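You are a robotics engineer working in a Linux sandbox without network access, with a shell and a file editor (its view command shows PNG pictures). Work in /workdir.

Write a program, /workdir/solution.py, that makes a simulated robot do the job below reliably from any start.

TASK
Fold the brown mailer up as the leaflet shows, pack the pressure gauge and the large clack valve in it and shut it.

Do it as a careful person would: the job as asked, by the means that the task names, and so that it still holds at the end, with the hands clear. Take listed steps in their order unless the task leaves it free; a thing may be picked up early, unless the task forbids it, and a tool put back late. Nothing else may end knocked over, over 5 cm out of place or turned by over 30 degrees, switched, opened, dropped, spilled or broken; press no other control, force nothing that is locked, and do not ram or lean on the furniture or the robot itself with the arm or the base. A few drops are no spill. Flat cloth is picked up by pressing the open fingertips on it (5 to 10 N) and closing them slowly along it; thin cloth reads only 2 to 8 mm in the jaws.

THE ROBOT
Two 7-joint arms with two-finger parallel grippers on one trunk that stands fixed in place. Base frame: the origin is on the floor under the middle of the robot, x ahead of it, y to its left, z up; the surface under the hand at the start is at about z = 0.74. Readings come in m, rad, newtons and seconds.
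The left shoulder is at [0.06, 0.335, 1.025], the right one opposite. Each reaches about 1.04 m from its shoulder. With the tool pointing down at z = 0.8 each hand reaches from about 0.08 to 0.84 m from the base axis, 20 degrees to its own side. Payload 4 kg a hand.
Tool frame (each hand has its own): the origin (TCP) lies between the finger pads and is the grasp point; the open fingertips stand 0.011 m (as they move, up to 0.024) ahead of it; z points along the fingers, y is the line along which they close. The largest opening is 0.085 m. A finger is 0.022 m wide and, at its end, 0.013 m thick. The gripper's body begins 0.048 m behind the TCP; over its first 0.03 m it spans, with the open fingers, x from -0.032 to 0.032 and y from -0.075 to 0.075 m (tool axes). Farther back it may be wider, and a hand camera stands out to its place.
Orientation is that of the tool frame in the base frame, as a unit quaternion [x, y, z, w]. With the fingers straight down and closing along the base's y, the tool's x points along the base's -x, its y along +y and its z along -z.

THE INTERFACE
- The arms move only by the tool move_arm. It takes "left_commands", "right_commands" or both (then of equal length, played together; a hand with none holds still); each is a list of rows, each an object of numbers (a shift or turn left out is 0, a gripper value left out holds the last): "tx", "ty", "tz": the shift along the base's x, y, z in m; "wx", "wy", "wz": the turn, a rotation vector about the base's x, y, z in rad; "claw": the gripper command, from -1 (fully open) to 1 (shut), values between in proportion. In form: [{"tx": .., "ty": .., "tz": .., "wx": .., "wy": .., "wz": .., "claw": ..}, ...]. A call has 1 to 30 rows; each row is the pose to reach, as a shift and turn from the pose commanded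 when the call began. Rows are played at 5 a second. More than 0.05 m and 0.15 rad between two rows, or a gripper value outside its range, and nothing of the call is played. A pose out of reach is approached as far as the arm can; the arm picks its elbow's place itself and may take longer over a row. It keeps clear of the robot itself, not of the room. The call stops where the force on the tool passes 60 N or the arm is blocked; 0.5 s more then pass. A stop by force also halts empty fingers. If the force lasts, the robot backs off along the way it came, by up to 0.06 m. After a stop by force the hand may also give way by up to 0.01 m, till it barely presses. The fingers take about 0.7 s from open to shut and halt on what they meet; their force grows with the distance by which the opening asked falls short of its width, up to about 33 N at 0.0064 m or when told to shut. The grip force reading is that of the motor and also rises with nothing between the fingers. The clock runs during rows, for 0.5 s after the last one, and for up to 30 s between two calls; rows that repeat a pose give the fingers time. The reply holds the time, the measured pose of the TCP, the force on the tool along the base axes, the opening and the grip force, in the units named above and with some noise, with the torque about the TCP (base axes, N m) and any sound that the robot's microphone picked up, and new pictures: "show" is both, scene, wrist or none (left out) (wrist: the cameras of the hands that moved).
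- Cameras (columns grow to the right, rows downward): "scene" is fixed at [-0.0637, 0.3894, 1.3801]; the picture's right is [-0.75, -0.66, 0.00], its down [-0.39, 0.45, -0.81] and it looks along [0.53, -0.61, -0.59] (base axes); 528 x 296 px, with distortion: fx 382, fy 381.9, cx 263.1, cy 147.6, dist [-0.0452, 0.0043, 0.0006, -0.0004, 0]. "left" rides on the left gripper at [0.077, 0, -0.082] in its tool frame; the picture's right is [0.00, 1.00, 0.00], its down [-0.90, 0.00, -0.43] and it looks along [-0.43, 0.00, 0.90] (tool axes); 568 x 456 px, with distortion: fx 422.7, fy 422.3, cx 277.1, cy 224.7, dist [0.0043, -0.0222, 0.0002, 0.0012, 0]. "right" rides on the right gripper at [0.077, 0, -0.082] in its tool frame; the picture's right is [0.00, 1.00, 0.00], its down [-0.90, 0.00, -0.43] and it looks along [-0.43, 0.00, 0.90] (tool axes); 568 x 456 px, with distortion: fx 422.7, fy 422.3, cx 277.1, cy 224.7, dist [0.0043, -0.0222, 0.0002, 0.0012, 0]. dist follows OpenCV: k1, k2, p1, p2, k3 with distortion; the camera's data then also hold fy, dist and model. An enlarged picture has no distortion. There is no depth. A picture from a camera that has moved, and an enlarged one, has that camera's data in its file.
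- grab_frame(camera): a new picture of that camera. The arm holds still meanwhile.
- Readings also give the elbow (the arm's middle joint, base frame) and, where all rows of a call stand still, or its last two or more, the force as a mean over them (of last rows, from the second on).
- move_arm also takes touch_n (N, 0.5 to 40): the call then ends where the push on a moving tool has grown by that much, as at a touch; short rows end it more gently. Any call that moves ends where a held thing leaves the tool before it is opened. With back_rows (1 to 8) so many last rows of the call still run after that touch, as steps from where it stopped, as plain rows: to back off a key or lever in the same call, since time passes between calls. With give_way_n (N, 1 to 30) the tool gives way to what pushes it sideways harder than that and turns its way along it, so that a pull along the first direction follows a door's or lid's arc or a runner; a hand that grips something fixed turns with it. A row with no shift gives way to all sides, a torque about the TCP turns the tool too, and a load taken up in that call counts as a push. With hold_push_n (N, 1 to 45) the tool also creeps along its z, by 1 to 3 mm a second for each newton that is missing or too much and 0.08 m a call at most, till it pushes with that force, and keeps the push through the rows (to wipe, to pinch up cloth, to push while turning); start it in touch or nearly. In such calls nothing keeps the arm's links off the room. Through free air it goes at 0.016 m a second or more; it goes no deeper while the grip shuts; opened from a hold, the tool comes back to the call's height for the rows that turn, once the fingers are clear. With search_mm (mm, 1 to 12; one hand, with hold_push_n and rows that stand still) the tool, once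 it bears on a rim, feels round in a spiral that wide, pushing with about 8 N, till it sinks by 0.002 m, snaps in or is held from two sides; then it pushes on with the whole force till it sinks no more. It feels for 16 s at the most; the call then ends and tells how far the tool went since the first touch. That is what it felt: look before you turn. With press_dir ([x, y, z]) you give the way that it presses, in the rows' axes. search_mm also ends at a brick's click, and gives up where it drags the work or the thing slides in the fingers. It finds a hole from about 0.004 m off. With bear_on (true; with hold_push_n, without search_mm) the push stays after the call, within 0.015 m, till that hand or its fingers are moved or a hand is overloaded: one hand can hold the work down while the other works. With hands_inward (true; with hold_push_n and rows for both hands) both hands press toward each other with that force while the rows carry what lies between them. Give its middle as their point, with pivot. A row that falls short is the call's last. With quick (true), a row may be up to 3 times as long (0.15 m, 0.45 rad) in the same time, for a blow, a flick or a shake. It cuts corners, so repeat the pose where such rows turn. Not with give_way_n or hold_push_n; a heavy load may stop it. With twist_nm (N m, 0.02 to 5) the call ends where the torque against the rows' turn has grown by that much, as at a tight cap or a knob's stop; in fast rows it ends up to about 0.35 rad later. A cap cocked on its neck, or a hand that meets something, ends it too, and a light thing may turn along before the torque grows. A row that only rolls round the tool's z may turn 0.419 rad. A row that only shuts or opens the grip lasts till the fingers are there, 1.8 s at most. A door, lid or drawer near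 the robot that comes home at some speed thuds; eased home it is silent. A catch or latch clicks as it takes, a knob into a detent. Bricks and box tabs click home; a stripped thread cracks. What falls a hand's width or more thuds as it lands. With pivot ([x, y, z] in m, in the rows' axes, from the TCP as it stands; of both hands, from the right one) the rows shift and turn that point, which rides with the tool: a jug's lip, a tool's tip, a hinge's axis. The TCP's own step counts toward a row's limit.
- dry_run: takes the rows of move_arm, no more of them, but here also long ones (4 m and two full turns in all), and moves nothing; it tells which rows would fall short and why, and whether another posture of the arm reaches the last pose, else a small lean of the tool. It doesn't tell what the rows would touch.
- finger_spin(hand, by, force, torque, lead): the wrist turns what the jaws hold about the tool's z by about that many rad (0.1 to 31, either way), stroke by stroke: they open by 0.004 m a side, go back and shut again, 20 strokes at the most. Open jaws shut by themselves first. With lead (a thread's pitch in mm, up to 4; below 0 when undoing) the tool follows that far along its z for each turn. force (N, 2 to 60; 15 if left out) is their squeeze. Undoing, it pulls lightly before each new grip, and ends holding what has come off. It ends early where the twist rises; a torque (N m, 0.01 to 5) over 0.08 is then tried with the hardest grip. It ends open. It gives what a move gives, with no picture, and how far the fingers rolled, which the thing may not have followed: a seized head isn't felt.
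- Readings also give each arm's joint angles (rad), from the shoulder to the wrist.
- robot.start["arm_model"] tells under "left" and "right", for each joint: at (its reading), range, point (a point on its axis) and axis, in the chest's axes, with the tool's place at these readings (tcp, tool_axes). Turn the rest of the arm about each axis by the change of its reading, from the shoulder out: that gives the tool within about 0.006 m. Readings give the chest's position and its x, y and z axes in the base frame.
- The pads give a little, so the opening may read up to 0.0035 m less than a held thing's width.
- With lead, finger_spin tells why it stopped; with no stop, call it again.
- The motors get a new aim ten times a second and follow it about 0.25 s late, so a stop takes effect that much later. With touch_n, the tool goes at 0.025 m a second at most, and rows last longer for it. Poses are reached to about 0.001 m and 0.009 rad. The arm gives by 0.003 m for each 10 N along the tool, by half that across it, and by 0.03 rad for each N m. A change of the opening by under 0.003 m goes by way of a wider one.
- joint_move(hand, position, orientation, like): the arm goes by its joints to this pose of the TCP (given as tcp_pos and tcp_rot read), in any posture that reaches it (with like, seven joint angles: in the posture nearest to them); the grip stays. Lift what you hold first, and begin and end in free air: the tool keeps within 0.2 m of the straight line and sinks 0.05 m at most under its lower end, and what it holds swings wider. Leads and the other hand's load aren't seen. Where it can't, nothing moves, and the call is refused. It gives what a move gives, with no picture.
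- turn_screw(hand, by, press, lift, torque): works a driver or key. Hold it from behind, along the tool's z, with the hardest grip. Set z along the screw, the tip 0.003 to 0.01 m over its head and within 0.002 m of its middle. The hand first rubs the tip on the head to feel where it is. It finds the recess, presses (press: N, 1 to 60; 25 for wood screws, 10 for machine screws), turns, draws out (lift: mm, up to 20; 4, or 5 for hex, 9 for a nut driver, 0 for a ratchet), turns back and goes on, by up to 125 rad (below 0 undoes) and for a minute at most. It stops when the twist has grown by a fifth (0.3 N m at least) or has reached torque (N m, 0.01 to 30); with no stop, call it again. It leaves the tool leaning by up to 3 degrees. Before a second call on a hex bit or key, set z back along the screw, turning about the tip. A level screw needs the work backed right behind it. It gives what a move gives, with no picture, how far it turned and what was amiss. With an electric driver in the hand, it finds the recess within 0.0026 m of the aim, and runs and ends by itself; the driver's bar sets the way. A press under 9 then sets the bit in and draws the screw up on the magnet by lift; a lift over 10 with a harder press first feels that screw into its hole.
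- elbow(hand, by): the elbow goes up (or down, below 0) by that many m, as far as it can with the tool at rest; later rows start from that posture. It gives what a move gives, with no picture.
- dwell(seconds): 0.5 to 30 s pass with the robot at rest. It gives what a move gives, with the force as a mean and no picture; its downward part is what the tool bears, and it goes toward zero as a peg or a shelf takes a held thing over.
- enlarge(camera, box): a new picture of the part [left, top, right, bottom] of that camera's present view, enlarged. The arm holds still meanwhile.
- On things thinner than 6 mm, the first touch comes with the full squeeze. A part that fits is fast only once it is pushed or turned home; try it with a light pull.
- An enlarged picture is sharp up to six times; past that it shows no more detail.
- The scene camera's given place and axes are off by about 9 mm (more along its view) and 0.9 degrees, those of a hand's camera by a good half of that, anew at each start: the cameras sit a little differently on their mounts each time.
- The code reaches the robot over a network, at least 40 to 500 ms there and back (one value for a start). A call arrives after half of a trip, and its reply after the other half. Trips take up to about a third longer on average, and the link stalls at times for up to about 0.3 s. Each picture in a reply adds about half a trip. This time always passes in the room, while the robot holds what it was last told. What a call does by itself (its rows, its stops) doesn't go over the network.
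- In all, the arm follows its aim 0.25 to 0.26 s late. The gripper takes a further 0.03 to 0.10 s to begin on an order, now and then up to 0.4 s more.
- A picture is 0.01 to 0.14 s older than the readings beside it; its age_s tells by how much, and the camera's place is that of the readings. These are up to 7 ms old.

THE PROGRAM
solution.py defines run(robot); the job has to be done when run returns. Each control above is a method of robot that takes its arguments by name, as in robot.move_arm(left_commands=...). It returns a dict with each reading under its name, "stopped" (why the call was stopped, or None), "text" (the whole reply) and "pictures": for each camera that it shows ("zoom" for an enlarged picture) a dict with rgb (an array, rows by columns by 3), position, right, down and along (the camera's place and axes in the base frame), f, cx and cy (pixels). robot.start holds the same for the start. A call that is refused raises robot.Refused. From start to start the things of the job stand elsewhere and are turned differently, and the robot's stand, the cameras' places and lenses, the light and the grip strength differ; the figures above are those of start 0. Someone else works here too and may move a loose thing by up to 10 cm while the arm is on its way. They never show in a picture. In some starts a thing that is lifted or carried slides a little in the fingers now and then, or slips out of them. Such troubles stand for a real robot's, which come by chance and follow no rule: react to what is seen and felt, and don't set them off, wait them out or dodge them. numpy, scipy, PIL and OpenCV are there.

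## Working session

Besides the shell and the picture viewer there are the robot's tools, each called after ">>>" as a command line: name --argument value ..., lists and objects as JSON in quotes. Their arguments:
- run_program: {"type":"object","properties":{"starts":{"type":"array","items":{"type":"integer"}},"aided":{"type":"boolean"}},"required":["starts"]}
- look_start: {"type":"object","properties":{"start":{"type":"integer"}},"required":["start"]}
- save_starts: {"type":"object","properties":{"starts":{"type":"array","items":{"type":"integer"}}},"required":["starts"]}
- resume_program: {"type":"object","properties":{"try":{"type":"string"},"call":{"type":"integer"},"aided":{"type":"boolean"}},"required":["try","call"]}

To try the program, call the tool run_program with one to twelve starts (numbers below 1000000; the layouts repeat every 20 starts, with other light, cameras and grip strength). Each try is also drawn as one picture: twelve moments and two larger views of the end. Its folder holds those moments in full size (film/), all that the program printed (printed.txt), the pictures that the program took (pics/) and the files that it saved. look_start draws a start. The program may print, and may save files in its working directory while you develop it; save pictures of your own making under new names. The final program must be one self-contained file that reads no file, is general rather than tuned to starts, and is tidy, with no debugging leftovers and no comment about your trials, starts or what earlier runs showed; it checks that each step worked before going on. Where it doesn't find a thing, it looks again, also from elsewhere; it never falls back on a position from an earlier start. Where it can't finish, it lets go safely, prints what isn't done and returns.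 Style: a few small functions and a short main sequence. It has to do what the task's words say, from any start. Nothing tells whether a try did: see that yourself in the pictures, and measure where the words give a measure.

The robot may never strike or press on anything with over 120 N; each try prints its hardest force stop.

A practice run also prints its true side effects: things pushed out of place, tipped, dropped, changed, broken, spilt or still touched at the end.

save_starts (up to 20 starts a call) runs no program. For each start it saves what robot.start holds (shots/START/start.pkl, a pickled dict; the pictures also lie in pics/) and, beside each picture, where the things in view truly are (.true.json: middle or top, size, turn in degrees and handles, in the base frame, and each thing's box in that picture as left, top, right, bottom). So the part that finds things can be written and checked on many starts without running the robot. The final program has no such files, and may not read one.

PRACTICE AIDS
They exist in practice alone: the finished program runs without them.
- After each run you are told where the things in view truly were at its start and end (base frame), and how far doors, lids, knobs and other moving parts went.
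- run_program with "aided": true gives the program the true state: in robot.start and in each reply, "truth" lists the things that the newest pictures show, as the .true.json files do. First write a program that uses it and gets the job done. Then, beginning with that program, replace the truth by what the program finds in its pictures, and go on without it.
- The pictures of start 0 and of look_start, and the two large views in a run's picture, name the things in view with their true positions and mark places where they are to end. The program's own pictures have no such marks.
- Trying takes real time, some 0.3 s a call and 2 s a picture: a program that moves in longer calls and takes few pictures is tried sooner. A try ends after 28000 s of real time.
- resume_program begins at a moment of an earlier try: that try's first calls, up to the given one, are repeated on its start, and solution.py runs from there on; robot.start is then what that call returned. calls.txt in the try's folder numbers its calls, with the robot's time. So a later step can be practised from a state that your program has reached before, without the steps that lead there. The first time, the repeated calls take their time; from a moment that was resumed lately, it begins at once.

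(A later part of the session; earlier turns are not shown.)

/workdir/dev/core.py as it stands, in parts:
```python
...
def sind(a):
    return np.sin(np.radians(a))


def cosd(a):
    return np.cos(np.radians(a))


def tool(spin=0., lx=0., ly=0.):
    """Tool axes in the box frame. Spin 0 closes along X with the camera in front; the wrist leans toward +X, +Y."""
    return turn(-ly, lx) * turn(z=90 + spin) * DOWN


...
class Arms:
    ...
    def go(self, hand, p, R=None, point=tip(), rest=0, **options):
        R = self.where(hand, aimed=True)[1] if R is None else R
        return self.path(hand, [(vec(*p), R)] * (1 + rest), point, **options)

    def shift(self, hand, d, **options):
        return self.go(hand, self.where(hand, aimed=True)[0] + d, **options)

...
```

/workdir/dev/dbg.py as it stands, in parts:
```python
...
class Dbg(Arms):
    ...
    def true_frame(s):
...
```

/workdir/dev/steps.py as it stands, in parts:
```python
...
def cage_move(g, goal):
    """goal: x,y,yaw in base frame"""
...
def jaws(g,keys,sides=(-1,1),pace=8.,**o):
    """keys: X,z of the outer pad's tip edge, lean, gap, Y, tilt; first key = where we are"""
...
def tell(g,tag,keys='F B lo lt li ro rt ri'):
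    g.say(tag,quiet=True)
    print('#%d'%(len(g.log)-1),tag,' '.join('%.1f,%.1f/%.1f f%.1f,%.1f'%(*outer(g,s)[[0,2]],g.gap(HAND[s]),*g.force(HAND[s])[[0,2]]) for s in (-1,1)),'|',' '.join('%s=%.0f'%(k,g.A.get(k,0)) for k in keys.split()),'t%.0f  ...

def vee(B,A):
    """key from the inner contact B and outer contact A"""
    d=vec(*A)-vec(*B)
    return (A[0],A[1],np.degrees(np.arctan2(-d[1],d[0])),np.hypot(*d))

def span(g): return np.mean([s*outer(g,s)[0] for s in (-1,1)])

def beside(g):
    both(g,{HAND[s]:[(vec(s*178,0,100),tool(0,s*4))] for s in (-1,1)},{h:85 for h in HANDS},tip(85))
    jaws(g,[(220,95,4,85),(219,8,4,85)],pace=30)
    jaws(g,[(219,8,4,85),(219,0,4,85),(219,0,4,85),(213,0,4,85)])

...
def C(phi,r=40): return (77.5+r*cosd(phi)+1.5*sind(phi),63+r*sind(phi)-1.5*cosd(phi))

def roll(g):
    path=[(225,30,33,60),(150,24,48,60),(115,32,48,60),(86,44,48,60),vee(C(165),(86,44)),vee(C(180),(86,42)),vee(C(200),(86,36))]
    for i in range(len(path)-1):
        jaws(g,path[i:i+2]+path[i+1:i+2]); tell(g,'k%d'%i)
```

```bash
cd /workdir; cat dev/steps.py; cat dev/g2.py; cat dev/g3.py; cat dev/mk.sh
```

```text
def both(g, poses, gaps={}, point=tip(), pace=40., **o):
    rows={h:g.steps(h,p,point,pace,gaps.get(h)) for h,p in poses.items()}
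    return g.play(rows,**o)

def cage_move(g, goal):
    """goal: x,y,yaw in base frame"""
    x,y=g.origin[:2]; yaw=g.axes.as_euler('zyx',degrees=True)[0]
    pins={'right':vec(144,-70,0),'left':vec(-144,70,0)}
    R=turn(z=-90)*tool(0); spin={'right':turn(z=-30)*R,'left':turn(z=30)*R}
    def at(t,z):
        o=vec(x,y,0)+t*vec(goal[0]-x,goal[1]-y,0); a=turn(z=yaw+t*(goal[2]-yaw))
        return {h:(o+a.apply(pins[h])+[0,0,z],spin[h]) for h in HANDS}
    g.set_frame(0,0,0)
    both(g,{h:[at(0,100)[h],at(0,15)[h]] for h in HANDS},{h:0 for h in HANDS})
    n=int(max(np.hypot(goal[0]-x,goal[1]-y)/15,abs(goal[2]-yaw)/5))+1
    both(g,{h:[at(0,0.5)[h]]*2+[at(t,0.5)[h] for t in np.arange(1,n+1)/n] for h in HANDS})
    both(g,{h:[at(1,100)[h]] for h in HANDS})

def hold_flap(g,s):
    h=HAND[s]; R=tool(-90*s,45*s); P=tip(85)
    g.path(h,[(vec(s*165,0,120),R),(vec(s*146,0,18),R)],P,gap=80)
    g.go(h,[s*146,0,4],R,P,touch_n=3)
    g.shift(h,[0,0,0],rest=5,press=[0,0,-35],bear_on=True)

def on_panel(hinge,out,r,a,under=1.5):
    """point on the outer face of a panel r from its hinge, raised by a"""
    out=vec(*out)
    return vec(*hinge)+[0,0,1.5]+r*(out*cosd(a)+UP*sind(a))+under*(out*sind(a)-UP*cosd(a))

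def bear(g,h,n,comp):
    d=g.axes.inv().apply(SHOULDER[h]-g.measured(h)[0])*[1,1,0]
    d=unit(d)*comp-UP
    g.shift(h,[0,0,0],rest=5,press=n*unit(d),bear_on=True)

def hold_floor(g,x,y,ly=0,n=38):
    h='left'; R=tool(0,-32,ly); P=tip(y=7.5)
    g.path(h,[(vec(x-30,y,110),R),(vec(x,y,14),R)],P,gap=0)
    g.go(h,[x,y,0],R,P,touch_n=3)
    bear(g,h,n,0.35); g.say('hold',h,P)

def arc(out,length,a):
    return length*(vec(*out)*cosd(a)+UP*sind(a))

def lift_edge(g,h,edge,out,length,R,P,gap,push,top):
    out=vec(*out); edge=vec(*edge); start=edge+8*out
    g.path(h,[(start+60*UP,R),(start+8*UP,R)],P,gap=gap)
    g.path(h,[(start,R)]*2+[(edge+2*out,R)],P)
    g.shift(h,[0,0,0],rest=3,press=-push*out); g.say('edge',h,P)
    for a0 in range(0,top,18):
        a1=min(top,a0+18)
        p=g.where(h,P,True)[0]
        g.path(h,[(p+arc(out,length,a)-arc(out,length,a0),R) for a in np.linspace(a0,a1,7)[1:]],P,pace=7,press=-arc(out,push,a0+4)); g.say('lifted',h,P)
    p=g.where(h,P,True)[0]
    g.path(h,[(edge+arc(out,length+10,a)-length*out,R) for a in (top-8,top*0.6,top/3,top/3)],P,pace=25); g.settle(h); g.say('released',h,P)

def push_edge(g,h,edge,out,length,R,P,rest,push=4):
    out=vec(*out); edge=vec(*edge); low=max(2,length*sind(rest)-25)*UP
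    g.path(h,[(edge+8*out+low+20*UP,R),(edge+8*out+low,R),(edge+2*out+low,R)],P,pace=25)
    g.shift(h,[0,0,0],rest=5,press=-push*out); g.say('edge',h,P)
    p=g.where(h,P,True)[0]
    g.path(h,[(p+arc(out,length,a)-arc(out,length,rest),R) for a in np.linspace(rest,45,8)[1:]],P,pace=10,press=-push*out); g.say('45',h,P)

def crease_back(g):
    lift_edge(g,'right',(-22,-112,0),(0,-1,0),163,tool(0),tip(x=-11),0,12,54)

def overbend(g,h,X,e,R,P,goal=147):
    at=lambda a,r=50:(on_panel((X,e*51.5,0),(0,e,0),r,a),R)
    g.path(h,[at(135),at(150),at(150)],P,pace=4)
    p=g.where(h,P)[0]; a=np.degrees(np.arctan2(p[2]-1.5,e*p[1]-51.5))+1.7
    g.path(h,[at(150+np.clip(goal-a,0,8))],P,pace=4); g.reply=g.robot.dwell(seconds=8); g.say('stop from %.0f'%a,h,P,loud=True)

def front_wall(g):
    h='right'; R=tool(0); P=tip(x=-11); X=24
    lift_edge(g,h,(X,-112,0),(0,-1,0),60,R,P,0,16,36)
    push_edge(g,h,(X,-112,0),(0,-1,0),60,R,P,13)
    if g.A['F']<30: return False
    R=tool(0,15); X=55
    at=lambda a,r=50:(on_panel((X,-51.5,0),(0,-1,0),r,a),R)
    g.path(h,[(vec(35,-75,31),tool(0,6)),(vec(X,-45,32),R),at(122,46),at(133)],P,pace=12); overbend(g,h,X,-1,R,P)
    g.path(h,[at(130),at(110),(vec(X,-80,50),R),(vec(X,-85,90),R)],P,pace=15); g.say('off',h,P,loud=True)
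    return True

def back_wall(g):
    h='right'; R=tool(-180); P=tip(x=-11); X=-40; hinge=vec(X,51.5,1.5); out=(0,1,0)
    rest=g.A['B']
    g.path(h,[(vec(60,100,160),tool(-90)),(vec(X,272,130),R)],P)
    low=max(2,212*sind(rest)-34)
    g.path(h,[(vec(X,272,low),R),(hinge+arc(out,212,rest)*[1,1,0]+[0,3,low-1.5],R)],P); g.say('behind',h,P)
    def at(a):
        if a>90: return on_panel((X+(a-90)*0.4,51.5,0),out,np.interp(a,[90,97,105,115,122,130],[205,150,125,100,75,50]),a)
        return hinge+arc(out,211,a)-UP*np.interp(a,[rest,rest+10,88],[34,28,8])
    for lo,hi in ((rest,rest+15),(rest+17,50),(52,70),(72,90),(92,105),(107,128)):
        g.path(h,[(at(a),R) for a in np.linspace(lo,hi,8)],P); g.say('to %d'%hi,h,P)
    overbend(g,h,X+18,1,R,P)
    g.path(h,[(at(a),R) for a in (140,128,122,115,105,97,90)]+[(vec(X,170,205),R),(vec(X,170,260),R)],P); g.say('off',h,P,loud=True)
    return True

def leave(g,h,d,comp=0.35):
    away=g.axes.inv().apply(SHOULDER[h]-g.measured(h)[0])*[1,1,0]
    goal=g.where(h)[0]+45*unit(UP-comp*unit(away))
    if not g.go(h,goal,pace=15,rest=1): g.go(h,goal,pace=15,rest=1)
    g.settle(h)
    g.shift(h,d)

def ear(g,s,e):
    h=HAND[s]; K='F B '+h[0]+'fe '+h[0]+'be'
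    def at(a,z=12.5):
        r=np.interp(a,[40,90],[43,38])
        return vec(s*(81.5+r*cosd(a)),e*(53-r*sind(a)),z),tool(-90*s,s*np.interp(a,[90,135],[45,50]))
    g.path(h,[(vec(s*175,e*90,70),at(0)[1]),(vec(s*120,e*88,14),at(0)[1])]+[at(a) for a in np.arange(-35,10,7)],gap=0); g.say('ear a',h,keys=K,loud=True)
    g.path(h,[at(a) for a in np.arange(14,136,10)]+[at(135)]*15); g.say('ear b',h,keys=K,loud=True)
    g.path(h,[at(a) for a in np.arange(120,40,-15)]+[(vec(s*140,e*25,30),at(0)[1]),(vec(s*175,e*25,70),at(0)[1])]); g.say('off',h,keys=K,loud=True)
    assert g.A[h[0]+'fb'[e>0]+'e']>60

def jaws(g,keys,sides=(-1,1),pace=8.,**o):
    """keys: X,z of the outer pad's tip edge, lean, gap, Y, tilt; first key = where we are"""
    keys=np.array([(*k,0,0)[:6] for k in keys],float); path=[]
    for a,b in zip(keys,keys[1:]):
        n=int(np.max(abs(b-a)/[pace,pace,5,9,pace,5]))+1
        path+=list(a+(b-a)*(np.arange(1,n+1)/n)[:,None])
    gap=keys[0][3]; rows={HAND[s]:[] for s in sides}
    for X,z,lean,want,y,tilt in path:
        if abs(want-gap)>=3.5 or want==0: gap=want
        for s in sides:
            R=tool(0,s*lean,-tilt); w=max(gap,3)
            p=vec(s*X,y,z)-R.apply(tip(w,y=-s*w/2))
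            rows[HAND[s]].append((g.origin+g.axes.apply(p),g.axes*R,gap))
    return g.play(rows,**o)

def outer(g,s):
    h=HAND[s]; w=g.gap(h)
    return g.where(h,tip(w,y=-s*w/2))[0]

def tell(g,tag,keys='F B lo lt li ro rt ri'):
    g.say(tag,quiet=True)
    print('#%d'%(len(g.log)-1),tag,' '.join('%.1f,%.1f/%.1f f%.1f,%.1f'%(*outer(g,s)[[0,2]],g.gap(HAND[s]),*g.force(HAND[s])[[0,2]]) for s in (-1,1)),'|',' '.join('%s=%.0f'%(k,g.A.get(k,0)) for k in keys.split()),'t%.0f box %.0f,%.0f,%.0f/%.0f'%(g.reply['time'],*g.bp[0],g.bp[1]))

def vee(B,A):
    """key from the inner contact B and outer contact A"""
    d=vec(*A)-vec(*B)
    return (A[0],A[1],np.degrees(np.arctan2(-d[1],d[0])),np.hypot(*d))

def span(g): return np.mean([s*outer(g,s)[0] for s in (-1,1)])

def beside(g):
    both(g,{HAND[s]:[(vec(s*178,0,100),tool(0,s*4))] for s in (-1,1)},{h:85 for h in HANDS},tip(85))
    jaws(g,[(220,95,4,85),(219,8,4,85)],pace=30)
    jaws(g,[(219,8,4,85),(219,0,4,85),(219,0,4,85),(213,0,4,85)])

def raise_sides(g):
    IN=dict(hold_push_n=5.5,hands_inward=True)
    jaws(g,[(213,0,4,85)]*7,**IN); X=span(g)
    jaws(g,[(X+58*(cosd(a)-1),68*sind(a),4,85) for a in np.linspace(0,40,14)],**IN); tell(g,'lift'); X=span(g)
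    jaws(g,[(X,43.7,4,85),(X-15,53,4,85),(X-22,57,4,85)],pace=4); tell(g,'lift'); X=span(g)
    assert min(g.A['lt'],g.A['rt'])>7
    jaws(g,[(X,57,4,85),(200,50,4,85),(214,35,10,70),(222,18,20,45),(220,5,20,45)]); tell(g,'released')
    jaws(g,[(220,4,20,45),(205,4,20,45),(195.3,16,24,45),(183.3,29,28,45),(170.3,38.4,30,45)],pace=6); tell(g,'57')
    jaws(g,[(170.3,38.4,30,45),(147,30,0,30),(147,30,0,0),(147,30,0,0),(147,30,0,0)]); tell(g,'pinch')
    link=lambda a:(147+59*(cosd(a)-cosd(7)),30+59*(sind(a)-sind(7)),0,0)
    jaws(g,[link(a) for a in np.linspace(7,30,6)]); tell(g,'link')
    jaws(g,[link(a) for a in np.linspace(30,66,7)]+[link(66)]*5); tell(g,'link')
    jaws(g,[link(a) for a in np.linspace(66,34,5)]); tell(g,'back')
    X,z=link(34)[:2]
    jaws(g,[(X,z,0,0),(X+30,z+6,0,60),(X+30,z+6,0,60),(X+45,125,5,60)],pace=15); tell(g,'open')
    jaws(g,[(X+45,125,5,60),(235,110,25,60),(225,30,33,60)],pace=20); tell(g,'outside')

def C(phi,r=40): return (77.5+r*cosd(phi)+1.5*sind(phi),63+r*sind(phi)-1.5*cosd(phi))

def roll(g):
    path=[(225,30,33,60),(150,24,48,60),(115,32,48,60),(86,44,48,60),vee(C(165),(86,44)),vee(C(180),(86,42)),vee(C(200),(86,36))]
    for i in range(len(path)-1):
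        jaws(g,path[i:i+2]+path[i+1:i+2]); tell(g,'k%d'%i)
def walls(g,robot):
    g.mute=True; g.true_frame()
    cage_move(g,(385,-100,-90)); g.true_frame()
    g.go('right',[100,-30,200],tool(0)); g.reply=robot.move_arm(right_commands=[{}],show='both'); g.true_frame()
    hold_floor(g,-22,85); g.true_frame()
    crease_back(g)
    leave(g,'left',[-20,0,60]); g.say('free'); g.true_frame()
    hold_floor(g,24,25); g.true_frame()
    if not front_wall(g): return
    leave(g,'left',[-70,0,110]); g.true_frame()
    hold_flap(g,-1); g.true_frame()
    if g.A['F']<75: return
    if not back_wall(g): return
    g.path('right',[(vec(150,170,260),tool(-120,20)),(vec(220,0,150),tool(-90,45))]); g.true_frame()
    ear(g,1,-1); ear(g,1,1)
    hold_flap(g,1); leave(g,'left',[-30,0,40],0); g.true_frame()
    ear(g,-1,-1); ear(g,-1,1)
    leave(g,'right',[30,0,40],0); g.mute=False; g.true_frame(); g.say('walls')
    return True
def run(robot):
    g=Dbg(robot)
    if not walls(g,robot): return
    beside(g); raise_sides(g); roll(g)
    if min(g.A['li'],g.A['ri'])<10: return
    path=[vee(C(200),(86,36)),vee(C(220),(86,34)),(86,27,4,30),(86,24,0,22),(86,24,0,17),(86,24,0,13),(86,24,0,8),(86,24,0,0)]
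    for i in range(len(path)-1):
        jaws(g,path[i:i+2]+path[i+1:i+2],sides=(-1,)); tell(g,'in%d'%i,'F B lo lt li lfe lbe')
    for z in (20,16):
        jaws(g,[(86,z+4,0,0),(86,z,0,0),(86,z,0,0)],sides=(-1,),pace=2); tell(g,'z%d'%z,'F B lo lt li lfe lbe')
    jaws(g,[(86,20,0,0),(92,22,0,22),(92,22,0,22),(92,22,0,22)],sides=(-1,)); tell(g,'open','F B lo lt li lfe lbe')
#!/bin/bash
cd /workdir; cat dev/core.py dev/dbg.py "$@" > solution.py; python3 -m py_compile solution.py
```

```bash
cd /workdir; cat dev/geo.py; ls runs | tail -5; ls runs/050*
```

```text
import numpy as np, cv2
from scipy.spatial.transform import Rotation as Rot
from scipy.spatial import ConvexHull
from PIL import Image
def mir(P,s): return [(s*x,y) for x,y in P]
def rectp(x,y0,y1): return [(-x,y0),(x,y0),(x,y1),(-x,y1)]
# name: parent, hinge point, outward dir, outline (mm, flat)
PAN={'base':(None,None,None,rectp(84,-51.5,51.5)),
 'F':('base',(0,-51.5),(0,-1),rectp(82,-110.5,-51.5)),
 'B':('base',(0,51.5),(0,1),rectp(82,51.5,112)),
 'L':('B',(0,112),(0,1),rectp(73,112,211)),
 'T':('L',(0,211),(0,1),[(-68,211),(68,211),(68,245),(63,258),(50,264),(-50,264),(-63,258),(-68,245)])}
for k,s in (('l',-1),('r',1)):
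    PAN[k+'fe']=('F',(s*81.5,0),(s,0),mir([(81.5,-55),(123,-55),(127,-59),(127,-93),(104,-107),(81.5,-108.5)],s))
    PAN[k+'be']=('B',(s*81.5,0),(s,0),mir([(81.5,55),(123,55),(127,59),(127,93),(104,107),(81.5,108.5)],s))
    PAN[k+'o']=('base',(s*84,0),(s,0),mir([(84,-52),(90,-53),(144.5,-53),(144.5,53),(90,53),(84,52)],s))
    PAN[k+'t']=(k+'o',(s*144.5,0),(s,0),mir([(144.5,-49),(151,-49),(151,49),(144.5,49)],s))
    PAN[k+'i']=(k+'t',(s*151,0),(s,0),mir([(151,-49),(207,-46.5),(207,46.5),(151,49)],s))
    PAN[k+'w']=('L',(s*73,0),(s,0),mir([(73,113.5),(85,117),(100,128),(112,142),(121,157),(121,186),(73,204)],s))
def transforms(A):
    T={'base':(Rot.identity(),np.zeros(3))}
    for k,(par,h,d,_) in PAN.items():
        if par is None: continue
        R=Rot.from_rotvec(np.cross([*d,0],[0,0,1])*np.radians(A.get(k,0))); h=np.array([*h,1.5])
        Rp,tp=T[par]; T[k]=(Rp*R,Rp.apply(h-R.apply(h))+tp)
    return T
def panels(A,R0=Rot.identity(),t0=np.zeros(3)):
    T=transforms(A); out={}
    for k,(R,t) in T.items():
        V=np.array([(x,y,z) for x,y in PAN[k][3] for z in (0,3)],float)
        out[k]=R0.apply(R.apply(V)+t)+t0
    return out
def bx(x0,x1,y0,y1,z0,z1): return np.array([(x,y,z) for x in (x0,x1) for y in (y0,y1) for z in (z0,z1)],float)
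def cyl(r,z0,z1): return np.array([(r*np.cos(a),r*np.sin(a),z) for a in np.arange(12)*np.pi/6 for z in (z0,z1)])
def tipz(gap):
    y=gap/2+ (55.4-42.5)-13.2; return 24-57.2+np.sqrt(57.2**2-y*y)*1.0 if False else 24-13*(57.2-np.sqrt(57.2**2-(gap/2*0.87)**2))/13.55
def hand(p,R,gap=0):
    """p: TCP in mm"""
    z=tipz(gap); g=gap/2; P={}
    for s in (-1,1):
        m=np.array([1,s,1]); k='+' if s>0 else '-'
        P['pad'+k]=bx(-11,11,g,g+7.5,z-37.5,z)*m
        P['back'+k]=bx(-7.5,7.5,g+7,g+13,z-45,z-6)*m
        P['knob'+k]=bx(-7.5,7.5,g+7,g+30,z-57,z-44)*m
        P['knuckle'+k]=np.vstack([bx(-14,14,g+1,g+13,z-48,z-39),bx(-19.5,19.5,7,19,-83,-71)])*m
        P['link'+k]=np.vstack([bx(-13,13,62,75,-44,-34),bx(-13,13,56,68,-93,-83)])*m
    P['palm']=np.vstack([bx(-14,14,-15,15,-49,-48),bx(-14,14,-42,42,-100,-78)])
    P['body']=cyl(38,-330,-100); P['cam']=bx(35,96,-13,13,-118,-83); P['block']=bx(-54,-33,-15,15,-119,-83); P['vis']=bx(30,78,-47,47,-165,-135)
    return {k:R.apply(v)+p for k,v in P.items()}
def samples(V):
    H=ConvexHull(V); pts=[V]
    for s in H.simplices:
        for a,b in ((0,1),(1,2),(0,2)):
            n=max(2,int(np.linalg.norm(V[s[a]]-V[s[b]])/3)); pts.append(np.linspace(V[s[a]],V[s[b]],n))
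    return np.vstack(pts),H.equations
def clearance(A,B,n=3):
    SA={k:samples(v) for k,v in A.items()}; SB={k:samples(v) for k,v in B.items()}; out=[]
    for a,(pa,ea) in SA.items():
        for b,(pb,eb) in SB.items():
            if np.max(np.maximum(A[a].min(0)-B[b].max(0),B[b].min(0)-A[a].max(0)))>40: continue
            d=min((pa@eb[:,:3].T+eb[:,3]).max(1).min(),(pb@ea[:,:3].T+ea[:,3]).max(1).min())
            out.append((round(float(d),1),a,b))
    return sorted(out)[:n]
def render(groups,az=-60,el=25,centre=(0,0,60),scale=1.1,size=(520,400),text=''):
    a,e=np.radians([az,el]); fw=-np.array([np.cos(e)*np.cos(a),np.cos(e)*np.sin(a),np.sin(e)]); rt=np.array([-np.sin(a),np.cos(a),0]); dn=np.cross(fw,rt)
    W,H=size; img=np.full((H,W,3),235,np.uint8); zb=np.full((H,W),1e9); ids=np.zeros((H,W),int); n=0
    for items,col in groups:
        for k,V in items.items():
            Hh=ConvexHull(V); Q=(V-centre)@np.array([rt,dn,fw]).T; uv=Q[:,:2]*scale+[W/2,H/2]; n+=1
            for s,eq in zip(Hh.simplices,Hh.equations):
                nz=eq[:3]@fw
                if nz>-1e-3: continue
                x0,y0=np.maximum(np.floor(uv[s].min(0)),0).astype(int); x1,y1=np.minimum(np.ceil(uv[s].max(0))+1,[W,H]).astype(int)
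                if x1<=x0 or y1<=y0: continue
                m=np.zeros((y1-y0,x1-x0),np.uint8); cv2.fillConvexPoly(m,np.round((uv[s]-[x0,y0])*16).astype(np.int32),1,shift=4)
                xx,yy=np.meshgrid(np.arange(x0,x1),np.arange(y0,y1))
                z=Q[s[0],2]-((xx-uv[s[0],0])*(eq[:3]@rt)+(yy-uv[s[0],1])*(eq[:3]@dn))/scale/nz
                z=np.clip(z,Q[s,2].min(),Q[s,2].max())
                ok=(m>0)&(z<zb[y0:y1,x0:x1]); zb[y0:y1,x0:x1][ok]=z[ok]; ids[y0:y1,x0:x1][ok]=n
                img[y0:y1,x0:x1][ok]=np.array(col)*(0.62+0.38*(eq[:3]@[0.35,-0.5,0.79]))
    img[1:][ids[1:]!=ids[:-1]]=30; img[:,1:][ids[:,1:]!=ids[:,:-1]]=30
    cv2.putText(img,text,(4,14),0,0.42,(200,0,0)); return img
def scene(A,hands,R0=Rot.identity(),t0=np.zeros(3)):
    return [(panels(A,R0,t0),(225,175,125))]+[(h,c) for h,c in zip(hands,((130,160,230),(140,220,150)))]
def grid(ims,cols=3,out='my/a.png'):
    while len(ims)%cols: ims.append(ims[0]*0)
    Image.fromarray(np.vstack([np.hstack(ims[i:i+cols]) for i in range(0,len(ims),cols)])).save(out)
046_start10
047_start10
048_start10
049_start10
050_start10
calls.txt
film
film.png
log.pkl
pics
printed.txt
solution.py
```

View /workdir/runs/050_start10/film.png

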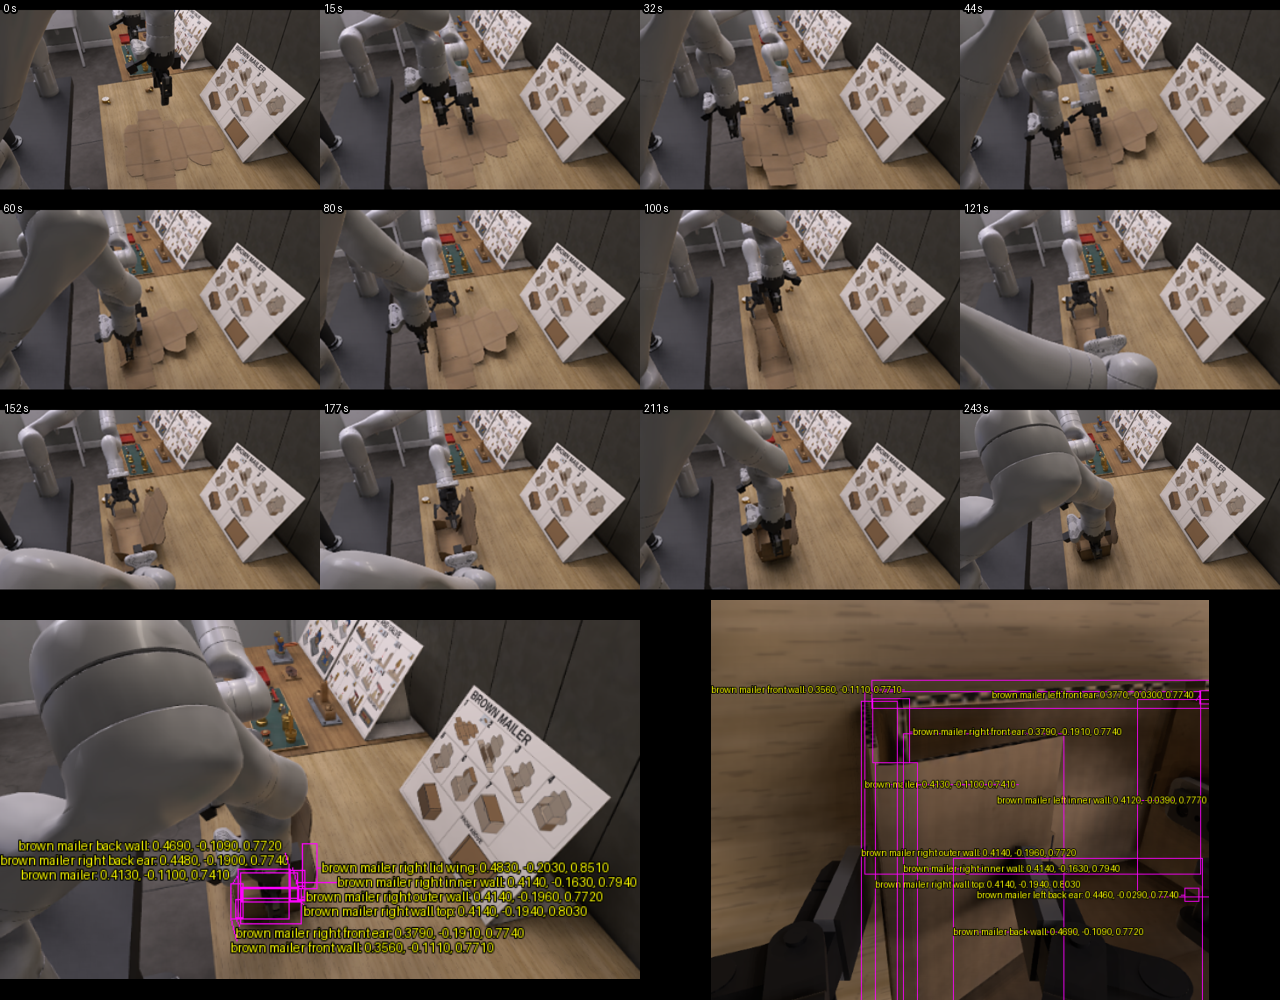

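```bash
cd /workdir; cat runs/050_start10/printed.txt | cut -c1-200; cat dev/view.py; cat dev/chk.py; ls my | head -80
```

```text
#14 stop from 146 t68 c31 r 54,-8,30.4 f -0.1,-5.9,8.7 | B=18 F=147 lfe=-28 rfe=-28 box 0,0,-0/-0/0
#15 off t71 c32 r 55,-83,90.5 f 0.6,-0.0,-0.8 | B=18 F=87 lfe=-13 rfe=-13 box 0,0,-0/-0/0
#23 stop from 141 t114 c47 r -23,11,27.8 f 0.2,2.3,9.8 | B=148 F=87 lbe=-28 lfe=-13 rbe=-28 rfe=-13 box 0,-0,-0/-0/0
#24 off t118 c48 r -41,172,260.2 f 0.1,0.1,0.6 | B=87 F=87 lbe=-12 lfe=-13 rbe=-12 rfe=-13 box 0,-0,1/-0/0
#25 ear a t124 c50 r 124,-46,12.7 f -0.4,-0.9,-0.3 | B=87 F=87 rbe=-12 rfe=26 box -0,-0,1/-0/0
#26 ear b t131 c51 r 55,-23,12.4 f 0.9,1.8,-0.4 | B=87 F=72 rbe=-12 rfe=145 box -0,-0,1/-0/0
#27 off t134 c52 r 174,-23,69.4 f 0.1,0.3,0.1 | B=87 F=72 rbe=-12 rfe=82 box -0,-0,1/-0/0
#28 ear a t137 c53 r 123,50,12.6 f 0.0,1.2,-0.6 | B=87 F=72 rbe=20 rfe=82 box -0,-0,1/-0/0
#29 ear b t143 c54 r 54,27,13.0 f 0.7,-1.2,0.8 | B=69 F=72 rbe=147 rfe=82 box -1,1,1/1/0
#30 off t146 c55 r 175,27,70.1 f 0.5,0.3,1.5 | B=69 F=72 rbe=83 rfe=65 box -1,1,1/-0/0
   stopped: stopped in row 4 (left hand): the held thing left the tool; the commanded p
#31 ear a t158 c62 l -123,-47,11.3 f 0.3,-1.0,-0.5 | B=69 F=88 lbe=-12 lfe=25 box -0,-0,1/-0/0
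#32 ear b t165 c63 l -58,-25,11.3 f -9.0,1.3,2.1 | B=69 F=84 lbe=-12 lfe=145 box 1,-1,-0/1/0
#33 off t167 c64 l -174,-26,68.7 f -0.0,-0.4,-0.9 | B=69 F=84 lbe=-12 lfe=82 box 1,-1,1/1/0
#34 ear a t170 c65 l -124,48,11.5 f -1.1,1.7,-0.8 | B=69 F=84 lbe=20 lfe=82 box 1,-1,1/1/0
#35 ear b t177 c66 l -57,28,11.7 f -7.5,-0.3,0.4 | B=81 F=84 lbe=146 lfe=94 box 2,3,1/-0/0
#36 off t179 c67 l -175,26,69.6 f -0.2,-0.2,-0.1 | B=81 F=84 lbe=82 lfe=82 box 2,3,1/-0/0
   stopped: stopped in row 4 (right hand): the held thing left the tool; the commanded 
   frame 412.0 -115.0 -89.2 n5
#37 walls t184 c70 l -177,22,68.8 f 0.3,-0.3,-0.3 r 164,-2,84.4 f -0.4,-0.2,0.5 | B=81 F=84 lbe=82 lfe=82 rbe=83 rfe=65 box 0,0,1/0/0
#38 lift -201.8,42.1/85.4 f-4.5,0.2 201.1,44.2/84.9 f4.9,1.4 | F=84 B=81 lo=6 lt=13 li=12 ro=7 rt=14 ri=13 t196 box 0,0,-0/0
#39 lift -179.5,58.2/85.4 f-4.0,4.9 180.2,58.2/85.9 f4.7,3.6 | F=84 B=81 lo=-0 lt=37 li=23 ro=-0 rt=32 ri=29 t198 box 0,0,-0/0
#40 released -217.2,5.5/44.8 f1.1,-0.3 218.4,4.6/45.2 f-0.2,0.9 | F=84 B=81 lo=0 lt=13 li=6 ro=0 rt=10 ri=8 t200 box 2,-0,-0/0
#41 57 -167.3,38.8/44.8 f-0.8,0.7 168.6,37.8/45.5 f1.2,0.0 | F=84 B=81 lo=11 lt=29 li=16 ro=11 rt=24 ri=20 t203 box 1,-0,1/0
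#42 pinch -146.2,30.7/3.1 f-3.7,1.4 146.9,30.0/2.9 f3.3,1.5 | F=84 B=81 lo=9 lt=71 li=10 ro=8 rt=67 ri=15 t207 box 0,0,1/0
#43 link -138.0,52.5/3.1 f-3.0,-0.1 139.0,51.9/2.9 f2.2,0.2 | F=84 B=81 lo=31 lt=52 li=8 ro=30 rt=48 ri=12 t208 box 0,0,1/0
#44 link -110.0,77.5/3.1 f-0.9,0.2 110.2,76.8/2.9 f2.6,0.7 | F=84 B=81 lo=66 lt=22 li=2 ro=65 rt=21 ri=4 t211 box -1,0,-0/0
#45 back -135.2,57.3/2.7 f-3.3,2.4 136.1,56.1/2.9 f1.5,1.8 | F=84 B=81 lo=36 lt=47 li=7 ro=35 rt=43 ri=12 t213 box 0,0,-0/0
#46 open -179.3,126.0/60.4 f-0.4,0.1 180.6,124.4/60.6 f0.2,-0.4 | F=84 B=81 lo=32 lt=37 li=8 ro=31 rt=34 ri=12 t217 box 0,0,-0/0
#47 outside -221.9,30.3/60.4 f-0.2,0.7 223.5,29.7/60.6 f-0.2,0.4 | F=84 B=81 lo=32 lt=37 li=8 ro=31 rt=34 ri=12 t220 box 0,0,-0/0
#48 k0 -148.1,24.5/61.0 f-1.4,1.5 149.5,24.2/60.8 f1.8,2.1 | F=84 B=81 lo=56 lt=62 li=13 ro=56 rt=58 ri=17 t223 box 0,0,-0/0
#49 k1 -112.6,32.9/60.4 f-1.1,0.9 113.2,31.7/60.8 f0.6,1.2 | F=84 B=81 lo=80 lt=58 li=12 ro=82 rt=52 ri=17 t224 box -1,1,-0/0
#50 k2 -84.3,44.2/61.0 f-0.5,-0.3 85.1,43.1/60.8 f1.3,-0.6 | F=84 B=81 lo=90 lt=49 li=11 ro=90 rt=47 ri=15 t226 box 0,1,1/0
#51 k3 -83.4,45.2/56.1 f-0.6,1.7 84.8,44.4/56.0 f1.2,1.2 | F=84 B=81 lo=90 lt=60 li=17 ro=91 rt=59 ri=20 t228 box 1,1,-0/0
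#52 k4 -84.3,43.2/56.3 f-2.2,1.4 84.7,41.9/56.7 f1.4,0.8 | F=84 B=81 lo=90 lt=65 li=25 ro=91 rt=65 ri=25 t229 box 0,1,-0/0
   stopped: stopped in row 3 (right hand): the held thing left the tool; the commanded 
#53 k5 -84.5,39.3/51.0 f0.4,2.9 86.3,36.6/52.1 f0.8,0.9 | F=84 B=81 lo=90 lt=66 li=41 ro=90 rt=69 ri=39 t230 box 1,1,-0/0
#54 in0 -86.1,34.0/43.4 f0.8,2.3 84.8,37.2/49.2 f-0.1,2.3 | F=78 B=81 lo=90 lt=68 li=61 lfe=94 lbe=90 t232 box -1,1,-0/0
#55 in1 -86.0,26.9/30.6 f1.3,-0.1 84.8,37.1/49.2 f0.4,1.8 | F=78 B=81 lo=90 lt=68 li=82 lfe=93 lbe=89 t233 box -1,1,-0/0
#56 in2 -86.7,24.2/21.7 f-0.6,3.4 84.7,37.0/49.2 f0.0,0.1 | F=78 B=81 lo=89 lt=67 li=96 lfe=89 lbe=89 t234 box -1,1,-0/0
#57 in3 -87.0,23.3/17.6 f0.3,0.5 84.7,37.1/49.2 f-1.6,1.8 | F=78 B=81 lo=89 lt=66 li=103 lfe=89 lbe=89 t235 box -2,1,-0/0
#58 in4 -86.5,22.8/14.4 f-0.1,0.4 84.9,37.0/49.2 f1.0,1.3 | F=78 B=81 lo=90 lt=64 li=109 lfe=90 lbe=89 t236 box -2,1,-0/0
#59 in5 -88.1,23.8/10.7 f0.3,-0.6 84.6,37.0/49.2 f-0.7,1.5 | F=78 B=81 lo=90 lt=64 li=114 lfe=90 lbe=90 t237 box -3,1,1/0
#60 in6 -89.1,23.2/9.2 f2.5,0.2 84.5,37.0/49.2 f-0.6,2.3 | F=78 B=81 lo=90 lt=63 li=117 lfe=90 lbe=90 t239 box -5,1,1/0
#61 z20 -89.1,22.9/9.2 f-0.5,7.5 84.7,37.0/49.2 f-1.3,1.4 | F=78 B=81 lo=90 lt=63 li=117 lfe=90 lbe=90 t240 box -5,1,-0/0
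#62 z16 -89.0,22.9/9.2 f-2.4,13.1 84.7,37.1/49.2 f0.0,1.6 | F=78 B=81 lo=90 lt=63 li=117 lfe=90 lbe=90 t242 box -5,1,-0/0
#63 open -92.4,21.2/22.3 f0.3,-0.4 84.6,37.0/49.2 f-0.2,1.7 | F=80 B=81 lo=89 lt=59 li=107 lfe=89 lbe=89 t243 box -5,1,-0/0
"""view.py RUN 'tags or indices' az el [scale] : draw logged states"""
import sys,glob,pickle; sys.path.insert(0,'dev')
from geo import *
run=sorted(glob.glob('runs/*'))[-1] if sys.argv[1]=='-' else glob.glob('runs/'+sys.argv[1]+'*')[0]
L=pickle.load(open(run+'/log.pkl','rb'))
sel=eval('L['+sys.argv[2]+']') if ':' in sys.argv[2] else [L[int(i)] for i in sys.argv[2].split(',')]
views=eval(sys.argv[3]) if len(sys.argv)>3 else [(-70,25)]
sc=float(sys.argv[4]) if len(sys.argv)>4 else 1.2
cen=eval(sys.argv[5]) if len(sys.argv)>5 else (0,0,70)
ims=[]
for e in sel:
    hs=[hand(np.array(e[h][0])*1000,Rot.from_quat(e[h][1]),e[h][2]*1000) for h in ('left','right')]
    R0=Rot.from_euler('z',e['yaw'],degrees=True); t0=np.array(e['pos'])
    P=panels(e['A'],R0,t0)
    print(e['n'],e['tag'],'L',clearance(hs[0],P,2),'R',clearance(hs[1],P,2),'LR',clearance(hs[0],hs[1],1))
    for az,el in views: ims.append(render(scene(e['A'],hs,R0,t0),az,el,centre=cen,scale=sc,text='%d %s'%(e['n'],e['tag'])))
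grid(ims)
import sys; sys.path.insert(0,'dev')
from geo import hand,panels,clearance,render,scene,grid
from core import *
def H(p,R,gap=0,point=None):
    point=tip(gap) if point is None else point
    return hand(vec(*p)-R.apply(point),R,gap)
def sub(d,drop): return {k:v for k,v in d.items() if not k.startswith(drop)}
a.png
b.png
scenes0.png
scenes1.png
```

```bash
cd /workdir
cat > dev/h1.py <<'E'
def raise_sides(g):
    IN=dict(hold_push_n=5.5,hands_inward=True)
    jaws(g,[(213,0,4,85)]*7,**IN); X=span(g)
    jaws(g,[(X+58*(cosd(a)-1),68*sind(a),4,85) for a in np.linspace(0,40,14)],**IN); tell(g,'lift'); X=span(g)
    jaws(g,[(X,43.7,4,85),(X-8,49,4,85),(X-14,52,4,85)],pace=4); tell(g,'lift'); X=span(g)
    assert min(g.A['lt'],g.A['rt'])>7
    jaws(g,[(X,52,4,85),(203,46,4,85),(214,35,10,70),(222,18,20,45),(220,4,20,45)]); tell(g,'released')
    jaws(g,[(220,3,20,45),(205,3,20,45),(195.3,16,24,45),(183.3,29,28,45),(170.3,38.4,30,45)],pace=6); tell(g,'57')
    jaws(g,[(170.3,38.4,30,45),(147,30,0,30),(147,30,0,0),(147,30,0,0),(147,30,0,0)]); tell(g,'pinch')
    link=lambda a:(147+59*(cosd(a)-cosd(7)),30+59*(sind(a)-sind(7)),0,0)
    jaws(g,[link(a) for a in np.linspace(7,30,6)]); tell(g,'link')
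    jaws(g,[link(a) for a in np.linspace(30,66,7)]+[link(66)]*5); tell(g,'link')
    jaws(g,[link(a) for a in np.linspace(66,34,5)]); tell(g,'back')
    X,z=link(34)[:2]
    jaws(g,[(X,z,0,0),(X+30,z+6,0,60),(X+30,z+6,0,60),(X+45,125,5,60)],pace=15); tell(g,'open')
    jaws(g,[(X+45,125,5,60),(235,110,25,60),(225,30,33,60)],pace=20)

def run(robot):
    g=Dbg(robot); g.mute=True; g.true_frame()
    cage_move(g,(385,-100,-90)); g.true_frame()
    g.go('right',[100,-30,200],tool(0)); g.reply=robot.move_arm(right_commands=[{}],show='both'); g.true_frame()
    g.shift('right',[80,0,0])
    beside(g); raise_sides(g); roll(g)
    path=[vee(C(200),(86,36)),vee(C(220),(86,34)),(86,27,4,30),(86,24,0,22),(86,24,0,18),(86,24,0,14),(86,24,0,10)]
    for i in range(len(path)-1):
        jaws(g,path[i:i+2]+path[i+1:i+2],sides=(-1,)); tell(g,'in%d'%i,'lo lt li')
    jaws(g,[(86,24,0,10),(92,22,0,22),(92,22,0,22),(92,22,0,22)],sides=(-1,)); tell(g,'open','lo lt li')
E
dev/mk.sh dev/steps.py dev/h1.py
```

```text
(no output)
```

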